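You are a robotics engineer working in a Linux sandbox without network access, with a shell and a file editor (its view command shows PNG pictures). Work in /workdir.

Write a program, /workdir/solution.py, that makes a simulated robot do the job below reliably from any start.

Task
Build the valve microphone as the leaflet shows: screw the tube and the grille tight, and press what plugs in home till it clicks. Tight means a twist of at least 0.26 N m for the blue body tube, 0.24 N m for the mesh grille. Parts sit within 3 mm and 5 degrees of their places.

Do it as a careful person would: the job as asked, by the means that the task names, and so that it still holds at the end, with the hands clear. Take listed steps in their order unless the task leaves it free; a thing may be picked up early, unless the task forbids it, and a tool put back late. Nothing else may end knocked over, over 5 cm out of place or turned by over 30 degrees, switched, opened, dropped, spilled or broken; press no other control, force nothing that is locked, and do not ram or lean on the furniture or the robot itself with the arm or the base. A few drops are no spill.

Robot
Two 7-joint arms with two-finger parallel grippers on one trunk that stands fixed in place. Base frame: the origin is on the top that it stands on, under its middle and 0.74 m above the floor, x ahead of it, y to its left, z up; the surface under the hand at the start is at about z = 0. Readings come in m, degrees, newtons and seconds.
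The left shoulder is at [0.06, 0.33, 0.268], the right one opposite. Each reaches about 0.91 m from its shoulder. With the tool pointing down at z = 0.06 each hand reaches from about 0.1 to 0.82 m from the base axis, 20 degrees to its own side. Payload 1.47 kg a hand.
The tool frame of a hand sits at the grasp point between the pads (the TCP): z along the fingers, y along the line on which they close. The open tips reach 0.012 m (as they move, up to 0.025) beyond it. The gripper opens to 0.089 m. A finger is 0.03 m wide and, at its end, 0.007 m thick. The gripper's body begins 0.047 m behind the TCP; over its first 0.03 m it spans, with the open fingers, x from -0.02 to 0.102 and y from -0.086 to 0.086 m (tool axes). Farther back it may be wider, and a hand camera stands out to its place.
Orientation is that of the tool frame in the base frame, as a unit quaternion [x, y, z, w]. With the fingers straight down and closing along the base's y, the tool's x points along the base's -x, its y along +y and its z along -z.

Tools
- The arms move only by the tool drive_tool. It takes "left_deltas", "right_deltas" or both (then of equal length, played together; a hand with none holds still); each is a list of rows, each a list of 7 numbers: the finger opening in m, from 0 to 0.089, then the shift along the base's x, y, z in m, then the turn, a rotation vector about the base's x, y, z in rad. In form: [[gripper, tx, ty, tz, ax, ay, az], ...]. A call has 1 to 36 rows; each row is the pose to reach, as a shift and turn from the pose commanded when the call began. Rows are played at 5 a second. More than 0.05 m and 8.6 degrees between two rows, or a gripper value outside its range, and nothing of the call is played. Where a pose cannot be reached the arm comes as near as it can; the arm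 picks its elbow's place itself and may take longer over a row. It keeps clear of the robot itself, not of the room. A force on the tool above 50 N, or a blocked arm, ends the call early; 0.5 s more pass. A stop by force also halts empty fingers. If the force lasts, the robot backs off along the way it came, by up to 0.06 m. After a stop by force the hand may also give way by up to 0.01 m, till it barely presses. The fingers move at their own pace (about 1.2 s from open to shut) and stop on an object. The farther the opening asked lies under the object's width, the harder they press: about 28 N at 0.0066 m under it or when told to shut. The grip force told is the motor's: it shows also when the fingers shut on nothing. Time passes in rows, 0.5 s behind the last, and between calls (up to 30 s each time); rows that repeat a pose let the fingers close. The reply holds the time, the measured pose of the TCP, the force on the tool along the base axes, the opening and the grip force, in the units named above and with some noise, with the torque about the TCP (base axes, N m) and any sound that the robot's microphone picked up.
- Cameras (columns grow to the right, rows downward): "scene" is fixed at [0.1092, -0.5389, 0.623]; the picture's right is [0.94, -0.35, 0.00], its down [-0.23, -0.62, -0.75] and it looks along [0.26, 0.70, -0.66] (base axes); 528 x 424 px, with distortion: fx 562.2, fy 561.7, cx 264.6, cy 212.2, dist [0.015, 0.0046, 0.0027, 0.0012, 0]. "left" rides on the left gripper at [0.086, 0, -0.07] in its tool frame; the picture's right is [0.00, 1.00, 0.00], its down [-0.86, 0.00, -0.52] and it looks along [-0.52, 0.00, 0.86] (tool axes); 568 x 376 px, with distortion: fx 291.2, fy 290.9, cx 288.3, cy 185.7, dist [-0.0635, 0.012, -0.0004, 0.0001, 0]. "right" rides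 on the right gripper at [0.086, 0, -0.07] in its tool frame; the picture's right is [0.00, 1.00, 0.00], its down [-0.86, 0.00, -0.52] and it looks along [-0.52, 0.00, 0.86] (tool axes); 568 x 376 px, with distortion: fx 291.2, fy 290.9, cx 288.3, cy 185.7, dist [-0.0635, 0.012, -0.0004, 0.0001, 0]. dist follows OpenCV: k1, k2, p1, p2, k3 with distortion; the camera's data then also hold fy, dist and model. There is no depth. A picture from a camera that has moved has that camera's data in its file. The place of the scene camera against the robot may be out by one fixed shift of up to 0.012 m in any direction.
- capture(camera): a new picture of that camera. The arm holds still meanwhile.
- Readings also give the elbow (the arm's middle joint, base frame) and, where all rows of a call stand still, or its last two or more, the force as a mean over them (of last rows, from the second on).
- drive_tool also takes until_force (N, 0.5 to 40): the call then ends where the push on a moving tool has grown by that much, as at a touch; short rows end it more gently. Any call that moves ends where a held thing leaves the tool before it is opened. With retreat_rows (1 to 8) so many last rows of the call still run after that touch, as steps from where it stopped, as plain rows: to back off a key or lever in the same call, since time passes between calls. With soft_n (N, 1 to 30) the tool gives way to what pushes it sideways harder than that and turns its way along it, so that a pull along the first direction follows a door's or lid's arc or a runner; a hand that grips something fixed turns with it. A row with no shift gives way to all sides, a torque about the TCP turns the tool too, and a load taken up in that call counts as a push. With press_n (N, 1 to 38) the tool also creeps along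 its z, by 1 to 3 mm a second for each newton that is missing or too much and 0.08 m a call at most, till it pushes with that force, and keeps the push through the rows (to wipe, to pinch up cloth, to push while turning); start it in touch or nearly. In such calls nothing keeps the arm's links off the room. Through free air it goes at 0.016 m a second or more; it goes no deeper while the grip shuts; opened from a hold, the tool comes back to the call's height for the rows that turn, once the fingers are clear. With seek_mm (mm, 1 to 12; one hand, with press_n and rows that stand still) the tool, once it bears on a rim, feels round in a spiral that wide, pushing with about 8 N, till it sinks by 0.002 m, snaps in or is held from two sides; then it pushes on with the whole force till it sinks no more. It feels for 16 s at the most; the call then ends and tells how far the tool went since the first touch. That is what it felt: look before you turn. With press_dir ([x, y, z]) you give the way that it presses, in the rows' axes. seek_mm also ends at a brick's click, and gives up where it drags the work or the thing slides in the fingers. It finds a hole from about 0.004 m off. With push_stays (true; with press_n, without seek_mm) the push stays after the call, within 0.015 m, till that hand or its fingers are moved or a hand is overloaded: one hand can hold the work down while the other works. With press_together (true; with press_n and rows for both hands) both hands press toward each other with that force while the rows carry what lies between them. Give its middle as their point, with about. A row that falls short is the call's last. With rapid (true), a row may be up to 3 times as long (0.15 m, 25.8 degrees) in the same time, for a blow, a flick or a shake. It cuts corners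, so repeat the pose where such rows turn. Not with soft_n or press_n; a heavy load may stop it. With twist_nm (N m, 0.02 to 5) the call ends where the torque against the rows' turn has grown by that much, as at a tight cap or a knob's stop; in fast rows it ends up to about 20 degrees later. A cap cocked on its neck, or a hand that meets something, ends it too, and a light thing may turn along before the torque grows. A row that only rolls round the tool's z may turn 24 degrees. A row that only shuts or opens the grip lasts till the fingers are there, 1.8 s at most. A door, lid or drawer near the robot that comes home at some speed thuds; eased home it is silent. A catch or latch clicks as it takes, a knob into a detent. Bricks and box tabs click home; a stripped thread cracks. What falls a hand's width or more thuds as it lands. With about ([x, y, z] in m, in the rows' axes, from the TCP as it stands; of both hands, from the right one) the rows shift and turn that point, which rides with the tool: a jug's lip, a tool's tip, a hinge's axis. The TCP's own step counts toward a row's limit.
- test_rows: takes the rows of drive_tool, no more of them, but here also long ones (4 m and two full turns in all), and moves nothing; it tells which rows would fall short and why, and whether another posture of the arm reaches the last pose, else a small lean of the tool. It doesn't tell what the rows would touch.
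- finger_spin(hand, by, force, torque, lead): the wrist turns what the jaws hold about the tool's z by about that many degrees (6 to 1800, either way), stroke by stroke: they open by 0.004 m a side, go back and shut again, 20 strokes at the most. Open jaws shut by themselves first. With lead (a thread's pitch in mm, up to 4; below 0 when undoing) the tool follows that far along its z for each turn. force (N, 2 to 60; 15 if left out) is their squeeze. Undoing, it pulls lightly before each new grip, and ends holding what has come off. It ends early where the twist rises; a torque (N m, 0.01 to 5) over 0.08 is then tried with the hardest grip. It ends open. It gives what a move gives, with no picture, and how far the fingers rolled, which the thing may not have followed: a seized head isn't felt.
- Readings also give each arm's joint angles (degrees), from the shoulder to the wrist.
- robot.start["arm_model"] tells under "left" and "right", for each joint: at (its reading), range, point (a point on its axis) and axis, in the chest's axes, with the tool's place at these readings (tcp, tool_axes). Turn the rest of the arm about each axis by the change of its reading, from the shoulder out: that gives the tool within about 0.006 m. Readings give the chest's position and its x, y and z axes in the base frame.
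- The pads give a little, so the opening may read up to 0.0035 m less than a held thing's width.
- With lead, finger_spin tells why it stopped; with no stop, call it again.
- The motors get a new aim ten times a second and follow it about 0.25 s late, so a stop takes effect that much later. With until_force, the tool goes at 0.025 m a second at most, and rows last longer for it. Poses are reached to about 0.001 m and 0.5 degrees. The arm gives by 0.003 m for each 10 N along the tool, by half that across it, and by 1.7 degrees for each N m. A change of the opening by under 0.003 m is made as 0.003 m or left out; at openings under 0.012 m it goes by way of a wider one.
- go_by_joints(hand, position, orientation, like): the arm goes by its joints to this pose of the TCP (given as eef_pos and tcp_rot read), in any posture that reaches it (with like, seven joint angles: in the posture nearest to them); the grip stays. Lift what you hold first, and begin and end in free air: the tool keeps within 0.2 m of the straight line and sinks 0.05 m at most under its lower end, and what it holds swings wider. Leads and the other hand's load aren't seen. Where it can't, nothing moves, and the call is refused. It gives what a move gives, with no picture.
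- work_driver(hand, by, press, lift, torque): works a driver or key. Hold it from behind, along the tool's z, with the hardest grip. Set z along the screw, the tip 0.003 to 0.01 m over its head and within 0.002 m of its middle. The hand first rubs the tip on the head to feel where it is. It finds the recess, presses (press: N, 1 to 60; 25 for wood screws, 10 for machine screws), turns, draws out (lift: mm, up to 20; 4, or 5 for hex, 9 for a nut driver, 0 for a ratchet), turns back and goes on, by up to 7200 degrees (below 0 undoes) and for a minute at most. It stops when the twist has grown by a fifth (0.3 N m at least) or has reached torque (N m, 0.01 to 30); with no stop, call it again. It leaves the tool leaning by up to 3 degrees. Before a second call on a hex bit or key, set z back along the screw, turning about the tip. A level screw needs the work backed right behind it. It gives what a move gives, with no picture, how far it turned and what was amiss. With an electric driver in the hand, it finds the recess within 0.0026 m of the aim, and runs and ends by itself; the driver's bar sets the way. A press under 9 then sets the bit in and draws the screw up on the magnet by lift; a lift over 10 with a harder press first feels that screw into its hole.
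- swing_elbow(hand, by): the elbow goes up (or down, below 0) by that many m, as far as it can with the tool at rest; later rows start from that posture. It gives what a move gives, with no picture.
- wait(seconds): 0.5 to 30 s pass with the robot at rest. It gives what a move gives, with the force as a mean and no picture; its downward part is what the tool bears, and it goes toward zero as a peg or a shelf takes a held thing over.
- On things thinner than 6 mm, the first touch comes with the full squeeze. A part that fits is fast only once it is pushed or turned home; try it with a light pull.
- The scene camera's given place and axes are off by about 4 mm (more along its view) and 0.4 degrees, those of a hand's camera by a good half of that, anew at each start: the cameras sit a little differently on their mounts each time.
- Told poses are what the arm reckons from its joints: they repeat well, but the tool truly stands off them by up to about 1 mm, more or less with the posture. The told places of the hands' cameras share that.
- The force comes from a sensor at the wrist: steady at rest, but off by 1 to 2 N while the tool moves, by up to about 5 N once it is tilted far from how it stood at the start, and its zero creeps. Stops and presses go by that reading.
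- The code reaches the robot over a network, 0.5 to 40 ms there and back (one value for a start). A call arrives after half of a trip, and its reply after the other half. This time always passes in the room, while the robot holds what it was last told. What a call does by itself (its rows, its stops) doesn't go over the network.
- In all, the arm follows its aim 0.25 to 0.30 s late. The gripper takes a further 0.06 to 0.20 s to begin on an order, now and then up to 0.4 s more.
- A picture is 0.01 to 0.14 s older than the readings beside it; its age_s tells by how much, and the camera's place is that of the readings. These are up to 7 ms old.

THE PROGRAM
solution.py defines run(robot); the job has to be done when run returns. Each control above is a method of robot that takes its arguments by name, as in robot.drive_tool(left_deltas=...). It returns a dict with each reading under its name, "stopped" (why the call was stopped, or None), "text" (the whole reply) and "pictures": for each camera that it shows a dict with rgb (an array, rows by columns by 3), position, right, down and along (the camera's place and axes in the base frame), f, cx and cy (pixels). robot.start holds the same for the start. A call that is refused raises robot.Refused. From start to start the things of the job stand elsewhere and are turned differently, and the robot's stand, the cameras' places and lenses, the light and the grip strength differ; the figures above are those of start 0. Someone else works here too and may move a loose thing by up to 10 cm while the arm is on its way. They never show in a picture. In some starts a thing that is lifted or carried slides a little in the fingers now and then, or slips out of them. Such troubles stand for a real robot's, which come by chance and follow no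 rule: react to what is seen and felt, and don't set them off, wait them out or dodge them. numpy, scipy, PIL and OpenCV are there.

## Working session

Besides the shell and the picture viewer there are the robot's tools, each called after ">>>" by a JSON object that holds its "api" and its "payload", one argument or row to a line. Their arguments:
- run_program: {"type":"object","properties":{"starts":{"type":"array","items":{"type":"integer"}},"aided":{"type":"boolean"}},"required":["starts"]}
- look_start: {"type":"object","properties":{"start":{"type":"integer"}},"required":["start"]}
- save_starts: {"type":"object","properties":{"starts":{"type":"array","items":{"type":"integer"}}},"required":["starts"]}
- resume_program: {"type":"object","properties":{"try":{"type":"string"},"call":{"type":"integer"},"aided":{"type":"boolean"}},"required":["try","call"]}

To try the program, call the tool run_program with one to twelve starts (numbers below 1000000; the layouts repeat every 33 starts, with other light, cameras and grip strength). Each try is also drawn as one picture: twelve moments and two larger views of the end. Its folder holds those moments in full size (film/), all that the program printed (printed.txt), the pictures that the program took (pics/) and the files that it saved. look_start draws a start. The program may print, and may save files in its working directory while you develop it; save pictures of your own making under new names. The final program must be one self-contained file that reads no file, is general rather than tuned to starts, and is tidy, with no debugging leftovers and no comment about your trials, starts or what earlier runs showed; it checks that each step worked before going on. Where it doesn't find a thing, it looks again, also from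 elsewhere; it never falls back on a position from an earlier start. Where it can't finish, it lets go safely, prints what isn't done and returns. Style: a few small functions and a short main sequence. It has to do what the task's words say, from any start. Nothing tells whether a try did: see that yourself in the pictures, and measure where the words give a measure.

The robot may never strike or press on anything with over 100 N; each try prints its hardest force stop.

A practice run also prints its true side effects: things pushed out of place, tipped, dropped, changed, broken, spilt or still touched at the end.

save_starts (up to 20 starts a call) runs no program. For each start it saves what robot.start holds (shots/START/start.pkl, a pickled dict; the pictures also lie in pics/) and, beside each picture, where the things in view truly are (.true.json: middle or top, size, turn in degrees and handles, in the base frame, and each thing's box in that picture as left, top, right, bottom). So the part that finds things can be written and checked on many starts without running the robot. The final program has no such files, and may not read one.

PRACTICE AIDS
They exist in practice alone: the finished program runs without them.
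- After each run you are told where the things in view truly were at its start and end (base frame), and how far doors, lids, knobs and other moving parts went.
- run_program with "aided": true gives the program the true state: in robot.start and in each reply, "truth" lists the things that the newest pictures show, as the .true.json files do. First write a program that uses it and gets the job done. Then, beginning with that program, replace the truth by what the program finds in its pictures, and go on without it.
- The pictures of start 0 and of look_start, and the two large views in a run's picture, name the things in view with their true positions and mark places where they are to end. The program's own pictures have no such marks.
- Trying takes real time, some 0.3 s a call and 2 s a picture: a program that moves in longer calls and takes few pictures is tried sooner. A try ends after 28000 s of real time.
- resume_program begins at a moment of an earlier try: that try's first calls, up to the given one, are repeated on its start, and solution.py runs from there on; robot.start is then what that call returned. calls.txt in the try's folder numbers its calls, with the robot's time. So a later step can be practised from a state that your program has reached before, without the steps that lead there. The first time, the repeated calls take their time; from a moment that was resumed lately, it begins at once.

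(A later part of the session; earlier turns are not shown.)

>>> {"api": "run_program", "payload": {
  "starts": [15,25,19,26,27,28,29,31,33,34,36,38],
  "aided": true
}}

```text
start 15: the program ran to its end; ended at 1864 s after 1177 calls; force stops 0; side effects: none; picture: runs/038_start15/film.png
truly, at the start (base frame, m): microphone base middle [0.239, -0.035, 0.042], turned 68.0 degrees; rubber ring middle [0.396, 0.229, 0.013], turned -179.0 degrees; brass ring middle [0.256, -0.21, 0.013], turned -74.0 degrees; copper transformer middle [0.327, 0.157, 0.016], turned 158.0 degrees; red capacitor middle [0.372, 0.066, 0.005], turned -120.0 degrees; circuit board middle [0.418, 0.14, 0.011], turned -128.0 degrees; blue body tube middle [0.366, -0.207, 0.035], turned -6.0 degrees; gold capsule middle [0.247, -0.419, 0.015], turned -102.0 degrees; mesh grille middle [0.317, -0.321, 0.036], turned 85.0 degrees; metal post middle [0.37, -0.297, 0.072], turned -90.0 degrees; pop screen middle [0.37, -0.38, 0.062], turned -90.0 degrees; beige parts board middle [0.31, 0.185, 0.011], turned -90.0 degrees; microphone leaflet middle [0.62, -0.026, 0.133], turned -89.0 degrees; purple parts board middle [0.31, -0.305, 0.017], turned -90.0 degrees; teal t-shirt middle [0.614, 0.432, 0.048], its own corners (two of the hem, then the upper outer ends) [[0.52, 0.424, 0.008], [0.625, 0.451, 0.006], [0.533, 0.303, 0.016], [0.545, 0.492, 0.005]], the middle of its top edge [0.724, 0.4, 0.009], 12% lying open
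truly, at the end (base frame, m): microphone base middle [0.239, -0.036, 0.042], turned 71.0 degrees; rubber ring middle [0.238, -0.036, 0.065], turned 162.0 degrees; brass ring middle [0.239, -0.035, 0.152], turned 42.0 degrees; blue body tube middle [0.239, -0.036, 0.117], turned -107.0 degrees; mesh grille middle [0.239, -0.036, 0.189], turned -67.0 degrees; metal post middle [0.292, -0.054, 0.077], turned -107.0 degrees; pop screen middle [0.292, -0.054, 0.177], turned 73.0 degrees
brass ring: the brass ring slipped from the fingers
brass ring: the left arm was stopped on its way
finished 1177 calls 158 s cpu

start 25: the program ran to its end; ended at 1721 s after 1115 calls; force stops 0; side effects: none; picture: runs/038_start25/film.png
truly, at the start (base frame, m): microphone base middle [0.269, -0.065, 0.042], turned -83.0 degrees; rubber ring middle [0.359, 0.075, 0.011], turned 71.0 degrees; brass ring middle [0.267, -0.233, 0.013], turned -24.0 degrees; copper transformer middle [0.295, 0.237, 0.016], turned -129.0 degrees; red capacitor middle [0.373, 0.226, 0.014], turned -103.0 degrees; glass valve middle [0.281, 0.363, 0.008], turned 73.0 degrees; circuit board middle [0.362, 0.286, 0.011], turned -155.0 degrees; blue body tube middle [0.375, -0.188, 0.035], turned -33.0 degrees; gold capsule middle [0.318, -0.478, 0.006], turned -42.0 degrees; mesh grille middle [0.314, -0.367, 0.036], turned -97.0 degrees; metal post middle [0.37, -0.297, 0.072], turned -90.0 degrees; pop screen middle [0.37, -0.38, 0.062], turned -90.0 degrees; microphone leaflet middle [0.576, -0.1, 0.133], turned -96.0 degrees; beige parts board middle [0.31, 0.185, 0.011], turned -90.0 degrees; purple parts board middle [0.31, -0.305, 0.017], turned -90.0 degrees;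 cassette case middle [0.663, -0.404, 0.026], turned -93.0 degrees
truly, at the end (base frame, m): microphone base middle [0.267, -0.062, 0.042], turned -89.0 degrees; rubber ring middle [0.268, -0.062, 0.065], turned -13.0 degrees; brass ring middle [0.267, -0.063, 0.152], turned 134.0 degrees; blue body tube middle [0.267, -0.062, 0.117], turned -31.0 degrees; mesh grille middle [0.267, -0.062, 0.189], turned -152.0 degrees; metal post middle [0.211, -0.063, 0.077], turned 90.0 degrees; pop screen middle [0.211, -0.063, 0.177], turned 91.0 degrees; yellow sock middle [0.353, 0.59, 0.021], its own corners (two of the hem, then the upper outer ends) [[0.286, 0.566, 0.005], [0.371, 0.555, 0.026], [0.366, 0.604, 0.006], [0.381, 0.649, 0.009]], the middle of its top edge [0.325, 0.622, 0.03], 32% lying open; grey basket middle [0.225, 0.672, 0.035], turned -90.0 degrees; stage towel middle [0.11, 0.655, 0.027], its own corners [[0.086, 0.719, 0.007], [0.243, 0.678, 0.015], [0.226, 0.546, 0.007], [0.01, 0.564, 0.06]], 35% lying open
finished 1109 calls 148 s cpu

start 19: the program ran to its end; ended at 3012 s after 1782 calls; force stops 0; side effects: none; picture: runs/038_start19/film.png
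truly, at the start (base frame, m): microphone base middle [0.245, 0.218, 0.042], turned -95.0 degrees; rubber ring middle [0.384, 0.459, 0.013], turned 24.0 degrees; brass ring middle [0.233, 0.08, 0.01], turned -154.0 degrees; copper transformer middle [0.29, 0.541, 0.012], turned 99.0 degrees; glass valve middle [0.245, 0.592, 0.008], turned 156.0 degrees; circuit board middle [0.369, 0.515, 0.013], turned 81.0 degrees; blue body tube middle [0.333, 0.065, 0.035], turned 64.0 degrees; gold capsule middle [0.32, -0.164, 0.015], turned -161.0 degrees; mesh grille middle [0.284, -0.078, 0.036], turned -91.0 degrees; metal post middle [0.37, -0.047, 0.072], turned -90.0 degrees; pop screen middle [0.37, -0.13, 0.062], turned -90.0 degrees; beige parts board middle [0.327, 0.43, 0.011], turned -86.0 degrees; purple parts board middle [0.31, -0.055, 0.017], turned -90.0 degrees; microphone leaflet middle [0.594, 0.212, 0.133], turned -79.0 degrees; teal t-shirt middle [0.614, 0.682, 0.048], its own corners (two of the hem, then the upper outer ends) [[0.52, 0.674, 0.008], [0.625, 0.701, 0.006], [0.534, 0.553, 0.016], [0.545, 0.742, 0.005]], the middle of its top edge [0.725, 0.65, 0.009], 12% lying open; yellow sock middle [0.353, 0.84, 0.021], its own corners (two of the hem, then the upper outer ends) [[0.286, 0.816, 0.005], [0.371, 0.805, 0.026], [0.366, 0.854, 0.006], [0.381, 0.899, 0.009]], the middle of its top edge [0.325, 0.872, 0.03], 32% lying open
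truly, at the end (base frame, m): microphone base middle [0.274, 0.217, 0.042], turned -97.0 degrees; rubber ring middle [0.274, 0.217, 0.065], turned -148.0 degrees; brass ring middle [0.275, 0.217, 0.152], turned 40.0 degrees; blue body tube middle [0.274, 0.217, 0.117], turned -119.0 degrees; mesh grille middle [0.274, 0.217, 0.189], turned -120.0 degrees; metal post middle [0.42, 0.16, 0.004], turned -20.0 degrees; pop screen middle [0.37, -0.13, 0.062], turned -90.0 degrees; purple parts board middle [0.31, -0.055, 0.017], turned -90.0 degrees; microphone leaflet middle [0.594, 0.212, 0.133], turned -79.0 degrees; beige parts board middle [0.327, 0.43, 0.011], turned -86.0 degrees; green parts board middle [0.37, -0.12, -0.218], turned -90.0 degrees; cassette case middle [0.663, -0.154, 0.026], turned -93.0 degrees; cassette case middle [0.665, -0.15, 0.009], turned -84.0 degrees
capacitor: the fingers did not close on the capacitor as they should
post: the post did not click home
post: the fingers did not close on the post as they should
post: the fingers did not close on the post as they should
post: the fingers did not close on the post as they should
post: the post slipped from the fingers
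post: no hand can bring the post to its place
post: no hand can bring the post to its place
gave up on the post

start 26: the program ran to its end; ended at 1799 s after 1139 calls; force stops 0; side effects: none; picture: runs/038_start26/film.png
truly, at the start (base frame, m): microphone base middle [0.342, 0.049, 0.042], turned -17.0 degrees; rubber ring middle [0.353, 0.312, 0.013], turned -180.0 degrees; brass ring middle [0.299, -0.1, 0.013], turned 34.0 degrees; copper transformer middle [0.267, 0.195, 0.016], turned 51.0 degrees; red capacitor middle [0.417, 0.141, 0.006], turned 130.0 degrees; glass valve middle [0.262, 0.435, 0.008], turned -151.0 degrees; circuit board middle [0.407, 0.235, 0.013], turned -38.0 degrees; blue body tube middle [0.422, -0.104, 0.035], turned -125.0 degrees; gold capsule middle [0.34, -0.246, 0.015], turned 111.0 degrees; mesh grille middle [0.323, -0.317, 0.036], turned 132.0 degrees; metal post middle [0.395, -0.201, 0.072], turned -94.0 degrees; pop screen middle [0.389, -0.284, 0.062], turned -94.0 degrees; purple parts board middle [0.335, -0.204, 0.017], turned -94.0 degrees; microphone leaflet middle [0.593, 0.1, 0.133], turned -90.0 degrees; beige parts board middle [0.31, 0.285, 0.011], turned -90.0 degrees; cassette case middle [0.663, -0.304, 0.026], turned -93.0 degrees
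truly, at the end (base frame, m): microphone base middle [0.34, 0.049, 0.042], turned -22.0 degrees; rubber ring middle [0.34, 0.049, 0.065], turned 64.0 degrees; brass ring middle [0.341, 0.048, 0.152], turned -20.0 degrees; blue body tube middle [0.34, 0.049, 0.117], turned 43.0 degrees; mesh grille middle [0.34, 0.049, 0.189], turned -80.0 degrees; metal post middle [0.319, -0.003, 0.077], turned 158.0 degrees; pop screen middle [0.319, -0.003, 0.177], turned 158.0 degrees; grey basket middle [0.225, 0.772, 0.035], turned -90.0 degrees; cream basket middle [0.622, 0.65, 0.04], turned -90.0 degrees; teal t-shirt middle [0.614, 0.532, 0.048], its own corners (two of the hem, then the upper outer ends) [[0.52, 0.524, 0.008], [0.625, 0.551, 0.006], [0.533, 0.403, 0.016], [0.545, 0.592, 0.005]], the middle of its top edge [0.725, 0.5, 0.009], 12% lying open
finished 1139 calls 143 s cpu

start 27: the program ran to its end; ended at 1783 s after 1140 calls; force stops 0; side effects: none; picture: runs/038_start27/film.png
truly, at the start (base frame, m): microphone base middle [0.231, -0.038, 0.042], turned 7.0 degrees; rubber ring middle [0.389, 0.256, 0.013], turned 20.0 degrees; brass ring middle [0.267, -0.188, 0.013], turned -93.0 degrees; copper transformer middle [0.413, 0.172, 0.016], turned -166.0 degrees; red capacitor middle [0.246, 0.087, 0.014], turned -177.0 degrees; glass valve middle [0.228, 0.331, 0.008], turned -166.0 degrees; circuit board middle [0.427, 0.085, 0.01], turned -66.0 degrees; blue body tube middle [0.43, -0.039, 0.026], turned -95.0 degrees; gold capsule middle [0.32, -0.34, 0.015], turned -136.0 degrees; mesh grille middle [0.288, -0.459, 0.03], turned -126.0 degrees; metal post middle [0.37, -0.297, 0.072], turned -90.0 degrees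; pop screen middle [0.37, -0.38, 0.062], turned -90.0 degrees; beige parts board middle [0.317, 0.184, 0.011], turned -86.0 degrees; purple parts board middle [0.31, -0.305, 0.017], turned -90.0 degrees; microphone leaflet middle [0.607, -0.097, 0.133], turned -87.0 degrees; cassette case middle [0.663, -0.404, 0.026], turned -93.0 degrees
truly, at the end (base frame, m): microphone base middle [0.23, -0.039, 0.042], turned 9.0 degrees; rubber ring middle [0.23, -0.039, 0.065], turned -78.0 degrees; brass ring middle [0.23, -0.038, 0.152], turned -60.0 degrees; blue body tube middle [0.23, -0.039, 0.117], turned 65.0 degrees; mesh grille middle [0.23, -0.039, 0.189], turned -58.0 degrees; metal post middle [0.239, -0.094, 0.077], turned 10.0 degrees; pop screen middle [0.239, -0.094, 0.177], turned 10.0 degrees; grey basket middle [0.225, 0.672, 0.035], turned -90.0 degrees
finished 1138 calls 134 s cpu

start 28: the program ran to its end; ended at 1977 s after 1234 calls; force stops 0; side effects: none; picture: runs/038_start28/film.png
truly, at the start (base frame, m): microphone base middle [0.238, -0.058, 0.042], turned -31.0 degrees; rubber ring middle [0.334, 0.181, 0.013], turned 164.0 degrees; brass ring middle [0.378, -0.221, 0.013], turned 39.0 degrees; copper transformer middle [0.381, 0.089, 0.016], turned -152.0 degrees; red capacitor middle [0.184, 0.126, 0.005], turned 30.0 degrees; glass valve middle [0.262, 0.335, 0.008], turned 19.0 degrees; circuit board middle [0.414, 0.262, 0.012], turned -46.0 degrees; blue body tube middle [0.421, -0.087, 0.026], turned 115.0 degrees; gold capsule middle [0.33, -0.473, 0.006], turned -128.0 degrees; mesh grille middle [0.299, -0.36, 0.036], turned 124.0 degrees; metal post middle [0.37, -0.297, 0.072],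 turned -90.0 degrees; pop screen middle [0.37, -0.38, 0.062], turned -90.0 degrees; beige parts board middle [0.31, 0.185, 0.011], turned -90.0 degrees; microphone leaflet middle [0.606, -0.032, 0.133], turned -90.0 degrees; purple parts board middle [0.31, -0.305, 0.017], turned -90.0 degrees; teal t-shirt middle [0.614, 0.432, 0.048], its own corners (two of the hem, then the upper outer ends) [[0.52, 0.424, 0.008], [0.625, 0.451, 0.006], [0.533, 0.303, 0.016], [0.545, 0.492, 0.005]], the middle of its top edge [0.724, 0.4, 0.009], 12% lying open
truly, at the end (base frame, m): microphone base middle [0.236, -0.057, 0.042], turned -30.0 degrees; rubber ring middle [0.237, -0.058, 0.065], turned -36.0 degrees; brass ring middle [0.237, -0.057, 0.152], turned 144.0 degrees; blue body tube middle [0.236, -0.057, 0.117], turned 17.0 degrees; mesh grille middle [0.236, -0.057, 0.189], turned -67.0 degrees; metal post middle [0.208, -0.106, 0.077], turned 149.0 degrees; pop screen middle [0.208, -0.106, 0.177], turned 151.0 degrees; yellow sock middle [0.353, 0.59, 0.021], its own corners (two of the hem, then the upper outer ends) [[0.286, 0.566, 0.005], [0.371, 0.555, 0.026], [0.366, 0.604, 0.006], [0.381, 0.649, 0.009]], the middle of its top edge [0.325, 0.622, 0.03], 32% lying open; grey basket middle [0.225, 0.672, 0.035], turned -90.0 degrees; stage towel middle [0.11, 0.655, 0.027], its own corners [[0.086, 0.719, 0.007], [0.243, 0.678, 0.015], [0.226, 0.546, 0.007], [0.01, 0.564, 0.06]], 35% lying open
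capsule: the left arm did not get where it should
finished 1226 calls 174 s cpu

start 29: the program ran to its end; ended at 1290 s after 830 calls; force stops 0; side effects: none; picture: runs/038_start29/film.png
truly, at the start (base frame, m): microphone base middle [0.201, -0.073, 0.042], turned 3.0 degrees; rubber ring middle [0.251, 0.164, 0.013], turned -87.0 degrees; brass ring middle [0.272, -0.221, 0.01], turned 17.0 degrees; copper transformer middle [0.16, 0.056, 0.016], turned 53.0 degrees; red capacitor middle [0.334, 0.021, 0.012], turned -64.0 degrees; glass valve middle [0.2, 0.195, 0.037], turned -90.0 degrees; circuit board middle [0.379, 0.278, 0.004], turned -135.0 degrees; blue body tube middle [0.369, -0.076, 0.026], turned -159.0 degrees; gold capsule middle [0.28, -0.463, 0.015], turned 160.0 degrees; mesh grille middle [0.218, -0.399, 0.036], turned -82.0 degrees; metal post middle [0.32, -0.347, 0.072], turned -90.0 degrees; pop screen middle [0.32, -0.43, 0.062], turned -90.0 degrees; microphone leaflet middle [0.573, -0.03, 0.133], turned -89.0 degrees; purple parts board middle [0.26, -0.355, 0.017], turned -90.0 degrees; cassette case middle [0.613, -0.454, 0.026], turned -93.0 degrees; cassette case middle [0.615, -0.45, 0.009], turned -84.0 degrees
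truly, at the end (base frame, m): microphone base middle [0.201, -0.072, 0.042], turned 3.0 degrees; rubber ring middle [0.251, 0.164, 0.013], turned -87.0 degrees; brass ring middle [0.272, -0.221, 0.01], turned 17.0 degrees; red capacitor middle [0.209, -0.062, 0.099], turned 173.0 degrees; glass valve middle [0.201, -0.085, 0.105], turned -133.0 degrees; circuit board middle [0.473, -0.132, 0.011], turned -178.0 degrees; gold capsule middle [0.28, -0.463, 0.015], turned 160.0 degrees; mesh grille middle [0.218, -0.399, 0.036], turned -82.0 degrees; pop screen middle [0.32, -0.43, 0.062], turned -90.0 degrees; microphone leaflet middle [0.575, -0.029, 0.133], turned -89.0 degrees; purple parts board middle [0.26, -0.355, 0.017], turned -90.0 degrees; cassette case middle [0.613, -0.454, 0.026], turned -93.0 degrees; cassette case middle [0.615, -0.45, 0.009], turned -84.0 degrees; beige parts board middle [0.26, 0.135, 0.011], turned -90.0 degrees; cassette case middle [0.61, -0.61, 0.009], turned -102.0 degrees
valve: the valve did not go in
circuit board: the circuit board slipped from the fingers
circuit board: no hand reaches the circuit board
circuit board: no hand reaches the circuit board
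circuit board: no hand reaches the circuit board
circuit board: the fingers did not close on the circuit board as they should
circuit board: no hand reaches the circuit board
circuit board: the circuit board is not where it was
gave up on the circuit board

start 31: the program ran to its end; ended at 2347 s after 1491 calls; force stops 0; side effects: none; picture: runs/038_start31/film.png
truly, at the start (base frame, m): microphone base middle [0.204, 0.002, 0.042], turned 111.0 degrees; rubber ring middle [0.369, 0.155, 0.013], turned -134.0 degrees; brass ring middle [0.229, -0.153, 0.013], turned -121.0 degrees; copper transformer middle [0.215, 0.134, 0.016], turned -38.0 degrees; red capacitor middle [0.364, 0.214, 0.014], turned 18.0 degrees; glass valve middle [0.202, 0.371, 0.008], turned 113.0 degrees; circuit board middle [0.246, 0.299, 0.013], turned -35.0 degrees; blue body tube middle [0.371, -0.08, 0.026], turned -2.0 degrees; gold capsule middle [0.201, -0.391, 0.012], turned 5.0 degrees; mesh grille middle [0.292, -0.418, 0.027], turned 20.0 degrees; metal post middle [0.32, -0.247, 0.072], turned -90.0 degrees; pop screen middle [0.32, -0.33, 0.062], turned -90.0 degrees; microphone leaflet middle [0.536, -0.063, 0.133], turned -93.0 degrees; purple parts board middle [0.26, -0.255, 0.017], turned -90.0 degrees; beige parts board middle [0.267, 0.234, 0.011], turned -89.0 degrees; cassette case middle [0.613, -0.354, 0.026], turned -93.0 degrees
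truly, at the end (base frame, m): microphone base middle [0.205, 0.002, 0.042], turned 111.0 degrees; rubber ring middle [0.206, 0.002, 0.065], turned -123.0 degrees; brass ring middle [0.205, 0.003, 0.152], turned 57.0 degrees; blue body tube middle [0.205, 0.002, 0.117], turned 141.0 degrees; mesh grille middle [0.205, 0.002, 0.189], turned -89.0 degrees; metal post middle [0.257, 0.022, 0.077], turned -69.0 degrees; pop screen middle [0.257, 0.022, 0.177], turned -70.0 degrees; cream basket middle [0.572, 0.6, 0.04], turned -90.0 degrees; teal t-shirt middle [0.564, 0.482, 0.048], its own corners (two of the hem, then the upper outer ends) [[0.47, 0.474, 0.008], [0.575, 0.501, 0.006], [0.483, 0.353, 0.016], [0.495, 0.542, 0.005]], the middle of its top edge [0.675, 0.45, 0.009], 12% lying open
transformer: the transformer slipped from the fingers
capsule: the left arm finds no way
capsule: the capsule did not click home
capsule: the capsule did not click home
finished 1491 calls 243 s cpu

start 33: the program ran to its end; ended at 1515 s after 967 calls; force stops 0; side effects: none; picture: runs/038_start33/film.png
truly, at the start (base frame, m): microphone base middle [0.232, 0.176, 0.042], turned 75.0 degrees; rubber ring middle [0.344, 0.457, 0.013], turned 27.0 degrees; brass ring middle [0.282, 0.014, 0.013], turned 2.0 degrees; copper transformer middle [0.288, 0.342, 0.016], turned 74.0 degrees; red capacitor middle [0.414, 0.397, 0.014], turned 138.0 degrees; glass valve middle [0.266, 0.497, 0.037], turned -94.0 degrees; circuit board middle [0.344, 0.532, 0.011], turned -149.0 degrees; blue body tube middle [0.427, 0.06, 0.033], turned -21.0 degrees; metal post middle [0.37, -0.047, 0.072], turned -90.0 degrees; pop screen middle [0.37, -0.13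, 0.062], turned -90.0 degrees; beige parts board middle [0.321, 0.433, 0.011], turned -94.0 degrees; microphone leaflet middle [0.606, 0.234, 0.133], turned -87.0 degrees; purple parts board middle [0.31, -0.055, 0.017], turned -90.0 degrees; cassette case middle [0.663, -0.154, 0.026], turned -93.0 degrees; teal t-shirt middle [0.614, 0.682, 0.048], its own corners (two of the hem, then the upper outer ends) [[0.52, 0.674, 0.008], [0.625, 0.701, 0.006], [0.534, 0.553, 0.016], [0.545, 0.742, 0.005]], the middle of its top edge [0.725, 0.65, 0.009], 12% lying open; cassette case middle [0.665, -0.15, 0.009], turned -84.0 degrees
truly, at the end (base frame, m): microphone base middle [0.232, 0.173, 0.042], turned 76.0 degrees; rubber ring middle [0.232, 0.174, 0.065], turned 20.0 degrees; brass ring middle [0.232, 0.174, 0.152], turned 143.0 degrees; blue body tube middle [0.232, 0.173, 0.117], turned 161.0 degrees; mesh grille middle [0.232, 0.173, 0.189], turned 33.0 degrees; metal post middle [0.287, 0.16, 0.077], turned -103.0 degrees; pop screen middle [0.287, 0.16, 0.177], turned -104.0 degrees; teal t-shirt middle [0.614, 0.682, 0.048], its own corners (two of the hem, then the upper outer ends) [[0.52, 0.674, 0.008], [0.625, 0.701, 0.006], [0.534, 0.553, 0.016], [0.545, 0.742, 0.005]], the middle of its top edge [0.725, 0.65, 0.009], 12% lying open; cream basket middle [0.622, 0.8, 0.04], turned -90.0 degrees; beige parts board middle [0.321, 0.433, 0.011], turned -94.0 degrees
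finished 967 calls 109 s cpu

start 34: the program ran to its end; ended at 1976 s after 1255 calls; force stops 0; side effects: none; picture: runs/038_start34/film.png
truly, at the start (base frame, m): microphone base middle [0.364, 0.062, 0.042], turned 3.0 degrees; rubber ring middle [0.421, 0.279, 0.011], turned 2.0 degrees; brass ring middle [0.259, -0.096, 0.013], turned -95.0 degrees; copper transformer middle [0.297, 0.257, 0.016], turned 121.0 degrees; red capacitor middle [0.405, 0.218, 0.014], turned -60.0 degrees; circuit board middle [0.336, 0.173, 0.009], turned 63.0 degrees; blue body tube middle [0.437, -0.12, 0.031], turned -74.0 degrees; gold capsule middle [0.323, -0.201, 0.015], turned -178.0 degrees; mesh grille middle [0.333, -0.382, 0.027], turned -60.0 degrees; metal post middle [0.37, -0.197, 0.072], turned -90.0 degrees; pop screen middle [0.37, -0.28, 0.062], turned -90.0 degrees; beige parts board middle [0.31, 0.285, 0.011], turned -90.0 degrees; microphone leaflet middle [0.598, -0.003, 0.133], turned -91.0 degrees; purple parts board middle [0.31, -0.205, 0.017], turned -90.0 degrees
truly, at the end (base frame, m): microphone base middle [0.362, 0.064, 0.042], turned 5.0 degrees; rubber ring middle [0.361, 0.064, 0.065], turned -61.0 degrees; brass ring middle [0.362, 0.064, 0.152], turned -96.0 degrees; blue body tube middle [0.362, 0.064, 0.117], turned 171.0 degrees; mesh grille middle [0.362, 0.064, 0.189], turned 6.0 degrees; metal post middle [0.367, 0.008, 0.077], turned -175.0 degrees; pop screen middle [0.367, 0.008, 0.177], turned -175.0 degrees; cream basket middle [0.622, 0.65, 0.04], turned -90.0 degrees; teal t-shirt middle [0.614, 0.533, 0.048], its own corners (two of the hem, then the upper outer ends) [[0.52, 0.524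, 0.008], [0.624, 0.552, 0.006], [0.533, 0.404, 0.016], [0.545, 0.592, 0.005]], the middle of its top edge [0.724, 0.5, 0.009], 12% lying open
circuit board: the circuit board slipped from the fingers
brass ring: the brass ring slipped from the fingers
finished 1255 calls 178 s cpu

start 36: the program ran to its end; ended at 1985 s after 1239 calls; force stops 0; side effects: none; picture: runs/038_start36/film.png
truly, at the start (base frame, m): microphone base middle [0.224, -0.049, 0.042], turned -34.0 degrees; rubber ring middle [0.328, 0.199, 0.013], turned -90.0 degrees; brass ring middle [0.254, -0.203, 0.013], turned -90.0 degrees; copper transformer middle [0.457, 0.247, 0.007], turned 158.0 degrees; red capacitor middle [0.234, 0.107, 0.014], turned -113.0 degrees; glass valve middle [0.261, 0.341, 0.008], turned -98.0 degrees; circuit board middle [0.424, 0.14, 0.009], turned 176.0 degrees; blue body tube middle [0.393, -0.061, 0.026], turned -130.0 degrees; gold capsule middle [0.272, -0.336, 0.015], turned 123.0 degrees; mesh grille middle [0.271, -0.496, 0.027], turned -102.0 degrees; metal post middle [0.37, -0.297, 0.072], turned -90.0 degrees; pop screen middle [0.37, -0.38, 0.062], turned -90.0 degrees; microphone leaflet middle [0.596, 0.016, 0.133], turned -88.0 degrees; purple parts board middle [0.31, -0.305, 0.017], turned -90.0 degrees; beige parts board middle [0.31, 0.185, 0.011], turned -90.0 degrees; cassette case middle [0.663, -0.404, 0.026], turned -93.0 degrees
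truly, at the end (base frame, m): microphone base middle [0.223, -0.05, 0.042], turned -34.0 degrees; rubber ring middle [0.223, -0.049, 0.065], turned -102.0 degrees; brass ring middle [0.223, -0.051, 0.152], turned -98.0 degrees; blue body tube middle [0.223, -0.05, 0.117], turned 84.0 degrees; mesh grille middle [0.223, -0.05, 0.189], turned 8.0 degrees; metal post middle [0.192, -0.097, 0.077], turned 146.0 degrees; pop screen middle [0.192, -0.097, 0.177], turned 146.0 degrees; yellow sock middle [0.354, 0.742, 0.026], its own corners (two of the hem, then the upper outer ends) [[0.314, 0.697, 0.005], [0.361, 0.782, 0.015], [0.342, 0.805, 0.006], [0.399, 0.784, 0.01]], the middle of its top edge [0.378, 0.708, 0.023], 28% lying open; yellow sock middle [0.353, 0.59, 0.021], its own corners (two of the hem, then the upper outer ends) [[0.286, 0.566, 0.005], [0.371, 0.555, 0.026], [0.366, 0.604, 0.006], [0.381, 0.649, 0.009]], the middle of its top edge [0.325, 0.622, 0.03], 32% lying open; grey basket middle [0.225, 0.672, 0.035], turned -90.0 degrees; stage towel middle [0.11, 0.655, 0.027], its own corners [[0.086, 0.719, 0.007], [0.243, 0.678, 0.015], [0.226, 0.546, 0.007], [0.01, 0.564, 0.06]], 35% lying open; red t-shirt middle [0.626, 0.684, 0.05], its own corners (two of the hem, then the upper outer ends) [[0.725, 0.64, 0.006], [0.692, 0.659, 0.005], [0.723, 0.723, 0.034], [0.722, 0.709, 0.008]], the middle of its top edge [0.567, 0.705, 0.083], 12% lying open
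circuit board: no hand reaches the circuit board
finished 1239 calls 178 s cpu

start 38: the program ran to its end; ended at 1830 s after 1150 calls; force stops 0; side effects: none; picture: runs/038_start38/film.png
truly, at the start (base frame, m): microphone base middle [0.263, 0.0, 0.042], turned 121.0 degrees; rubber ring middle [0.314, 0.293, 0.013], turned -123.0 degrees; brass ring middle [0.2, -0.18, 0.013], turned -90.0 degrees; copper transformer middle [0.349, 0.22, 0.016], turned 44.0 degrees; red capacitor middle [0.332, 0.173, 0.014], turned 166.0 degrees; glass valve middle [0.218, 0.314, 0.017], turned -165.0 degrees; circuit board middle [0.265, 0.176, 0.013], turned -26.0 degrees; blue body tube middle [0.32, -0.18, 0.057], turned -90.0 degrees; gold capsule middle [0.273, -0.345, 0.015], turned -15.0 degrees; mesh grille middle [0.22, -0.412, 0.03], turned -107.0 degrees; metal post middle [0.32, -0.247, 0.072], turned -90.0 degrees; pop screen middle [0.32, -0.33, 0.062], turned -90.0 degrees; microphone leaflet middle [0.495, -0.02, 0.133], turned -86.0 degrees; purple parts board middle [0.26, -0.255, 0.017], turned -90.0 degrees; beige parts board middle [0.26, 0.235, 0.011], turned -90.0 degrees; cassette case middle [0.613, -0.354, 0.026], turned -93.0 degrees
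truly, at the end (base frame, m): microphone base middle [0.261, -0.001, 0.042], turned 117.0 degrees; rubber ring middle [0.261, 0.0, 0.065], turned 46.0 degrees; brass ring middle [0.261, -0.002, 0.152], turned -149.0 degrees; blue body tube middle [0.261, -0.001, 0.117], turned -155.0 degrees; mesh grille middle [0.261, -0.001, 0.189], turned 125.0 degrees; metal post middle [0.311, 0.025, 0.077], turned -62.0 degrees; pop screen middle [0.311, 0.025, 0.177], turned 118.0 degrees; yellow sock middle [0.304, 0.792, 0.026], its own corners (two of the hem, then the upper outer ends) [[0.264, 0.747, 0.005], [0.311, 0.832, 0.015], [0.292, 0.855, 0.006], [0.349, 0.834, 0.01]], the middle of its top edge [0.328, 0.758, 0.023], 28% lying open; yellow sock middle [0.303, 0.64, 0.021], its own corners (two of the hem, then the upper outer ends) [[0.236, 0.616, 0.005], [0.321, 0.605, 0.026], [0.316, 0.654, 0.006], [0.331, 0.699, 0.009]], the middle of its top edge [0.275, 0.672, 0.03], 32% lying open; grey basket middle [0.175, 0.722, 0.035], turned -90.0 degrees; cream basket middle [0.572, 0.6, 0.04], turned -90.0 degrees; stage towel middle [0.06, 0.705, 0.027], its own corners [[0.036, 0.769, 0.007], [0.193, 0.728, 0.015], [0.176, 0.596, 0.007], [-0.04, 0.615, 0.06]], 35% lying open; teal t-shirt middle [0.564, 0.482, 0.048], its own corners (two of the hem, then the upper outer ends) [[0.47, 0.474, 0.008], [0.575, 0.501, 0.006], [0.483, 0.353, 0.016], [0.495, 0.542, 0.005]], the middle of its top edge [0.675, 0.45, 0.009], 12% lying open
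grille: the grille is not where it was
finished 1149 calls 171 s cpu
```

```bash
cd /workdir && ls runs | tail -30 && wc -l src/*.py && cat tr.py | head -40
```

```text
035_start20
035_start4
035_start6
035_start7
035_start8
036_start20
037_start15
037_start16
037_start17
037_start19
037_start20
037_start22
037_start23
037_start24
037_start25
037_start30
037_start32
037_start9
038_start15
038_start19
038_start25
038_start26
038_start27
038_start28
038_start29
038_start31
038_start33
038_start34
038_start36
038_start38
    14 src/00_head.py
   182 src/10_geometry.py
    31 src/15_paints.py
    60 src/20_parts.py
   242 src/30_vision.py
   218 src/40_finding.py
   259 src/50_robot.py
   155 src/55_grips.py
   242 src/60_bench.py
   281 src/70_taking.py
   233 src/80_fitting.py
    73 src/90_main.py
  1990 total
"""tr.py RUN [lines before] [regex] [max count] [width]: context before each trouble"""
import sys,re,glob
a=sys.argv[1:]+[None]*5
n=int(a[1] or 8); pat=a[2] or 'TROUBLE'; mx=int(a[3] or 9); w=int(a[4] or 170)
def tidy(l):
    l=re.sub(r' M=\[[^]]*\]| t=[\d.]+|drive_tool |_deltas|np\.float64|hand=|: the commanded.*|; the commanded.*|\(the readings[^)]*\)','',l); l=re.sub(r'(\d)\.(?=[\s\]])',r'\1',l); l=re.sub(r'\[\s+','[',l)
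    return re.sub(r'\s+',' ',l)[:w]
for f in sorted(glob.glob(f'runs/{a[0]}/log.txt')):
    L=[l for l in open(f).read().split('\n') if not re.search(r' capture | wait seconds=0.5|^fitting|MOVED (yel|cas|sta|grey)',l)]
    last=-1; c=0
    for i,l in enumerate(L):
        if re.search(pat,l) and c<mx:
            c+=1; print('-----',f.split('/')[1])
            for k in L[max(i-n,last+1):i+1]: print(tidy(k))
            last=i
```

```bash
cd /workdir && cat src/90_main.py && cat e5.py
```

```text
# ---------------------------------------------------------------- the job

ATTEMPTS = 7


def draw_back(bench, keep):
    """Takes both hands clear after something went amiss. A part stays in the hand only if it is to be kept."""
    for hand in sorted(bench.hands, key=lambda hand: bool(hand.load)):
        if not hand.load and hand.other.load and norm((hand.pose - hand.other.pose)[:3, 3]) < 0.1:
            hand.release(0.006)
            hand.move(hand.pose @ shift(z=-0.06), 0.005, until_force=8)
        elif not hand.load and hand.pose[2, 3] < 0.06:
            hand.release(0.004)
        bench.rise(hand)
    for hand in bench.hands:
        if hand.load and not keep or not hand.load and hand.opening > hand.grip + 0.004:
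            put_down(bench, hand)


def fit_part(bench, name):
    if name in bench.fitted:
        return
    make_room(bench)
    hand, seat = fetch(bench, name)
    checkpoint("held")
    present(bench, hand, seat)
    checkpoint("presented")
    if name in FALLS:
        let_fall(bench, hand, seat)
    else:
        enter(bench, hand, seat)
        (lay_down if name in THREADED or "ring" in name else press_home)(bench, hand, seat)
    bench.fitted[name] = seat
    bench.rise(hand)
    hand.other.look()
    note("DONE", name, bench.poses()[name])
    bench.park(hand.other)


def persist(bench, step, name):
    """Takes a step with a part; after each mishap it draws back, surveys the table anew and tries again."""
    for attempt in range(ATTEMPTS):
        try:
            if attempt:
                draw_back(bench, keep=attempt % 3 > 0)
            if attempt or not bench.places:
                take_stock(bench)
            step(bench, name)
            for hand in bench.hands:
                hand.mishaps.clear()
            return
        except Trouble as trouble:
            print(f"{name}: {trouble}")
            for hand in bench.hands:
                hand.mishaps.append(hand.aim)
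            note("TROUBLE", trouble)
    raise Trouble(f"gave up on the {name}")


def run(robot):
    bench = Bench(robot)
    try:
        for name in SEATS:
            persist(bench, fit_part, name)
            if name in THREADED:
                persist(bench, tighten, name)
    except Trouble as trouble:
        print(f"{trouble}; not fitted:", ", ".join(name for name in SEATS if name not in bench.fitted))
        draw_back(bench, keep=False)
    for hand in bench.hands:
        bench.park(hand)


def run(robot):
    bench = begin(robot, RESUME)
    for name in SKIP:
        SEATS.pop(name)
    try:
        for name in SEATS:
            if name not in bench.fitted:
                checkpoint(name)
                persist(bench, fit_part, name)
                if name in THREADED:
                    checkpoint('tighten')
                    persist(bench, tighten, name)
        for hand in bench.hands:
            bench.park(hand)
        print('finished', SPY.count, 'calls', round(time.process_time()), 's cpu')
    except Exception:
        print(traceback.format_exc()[-700:] if not isinstance(sys.exc_info()[1], Trouble) else sys.exc_info()[1])


RESUME = None
SKIP = []
```

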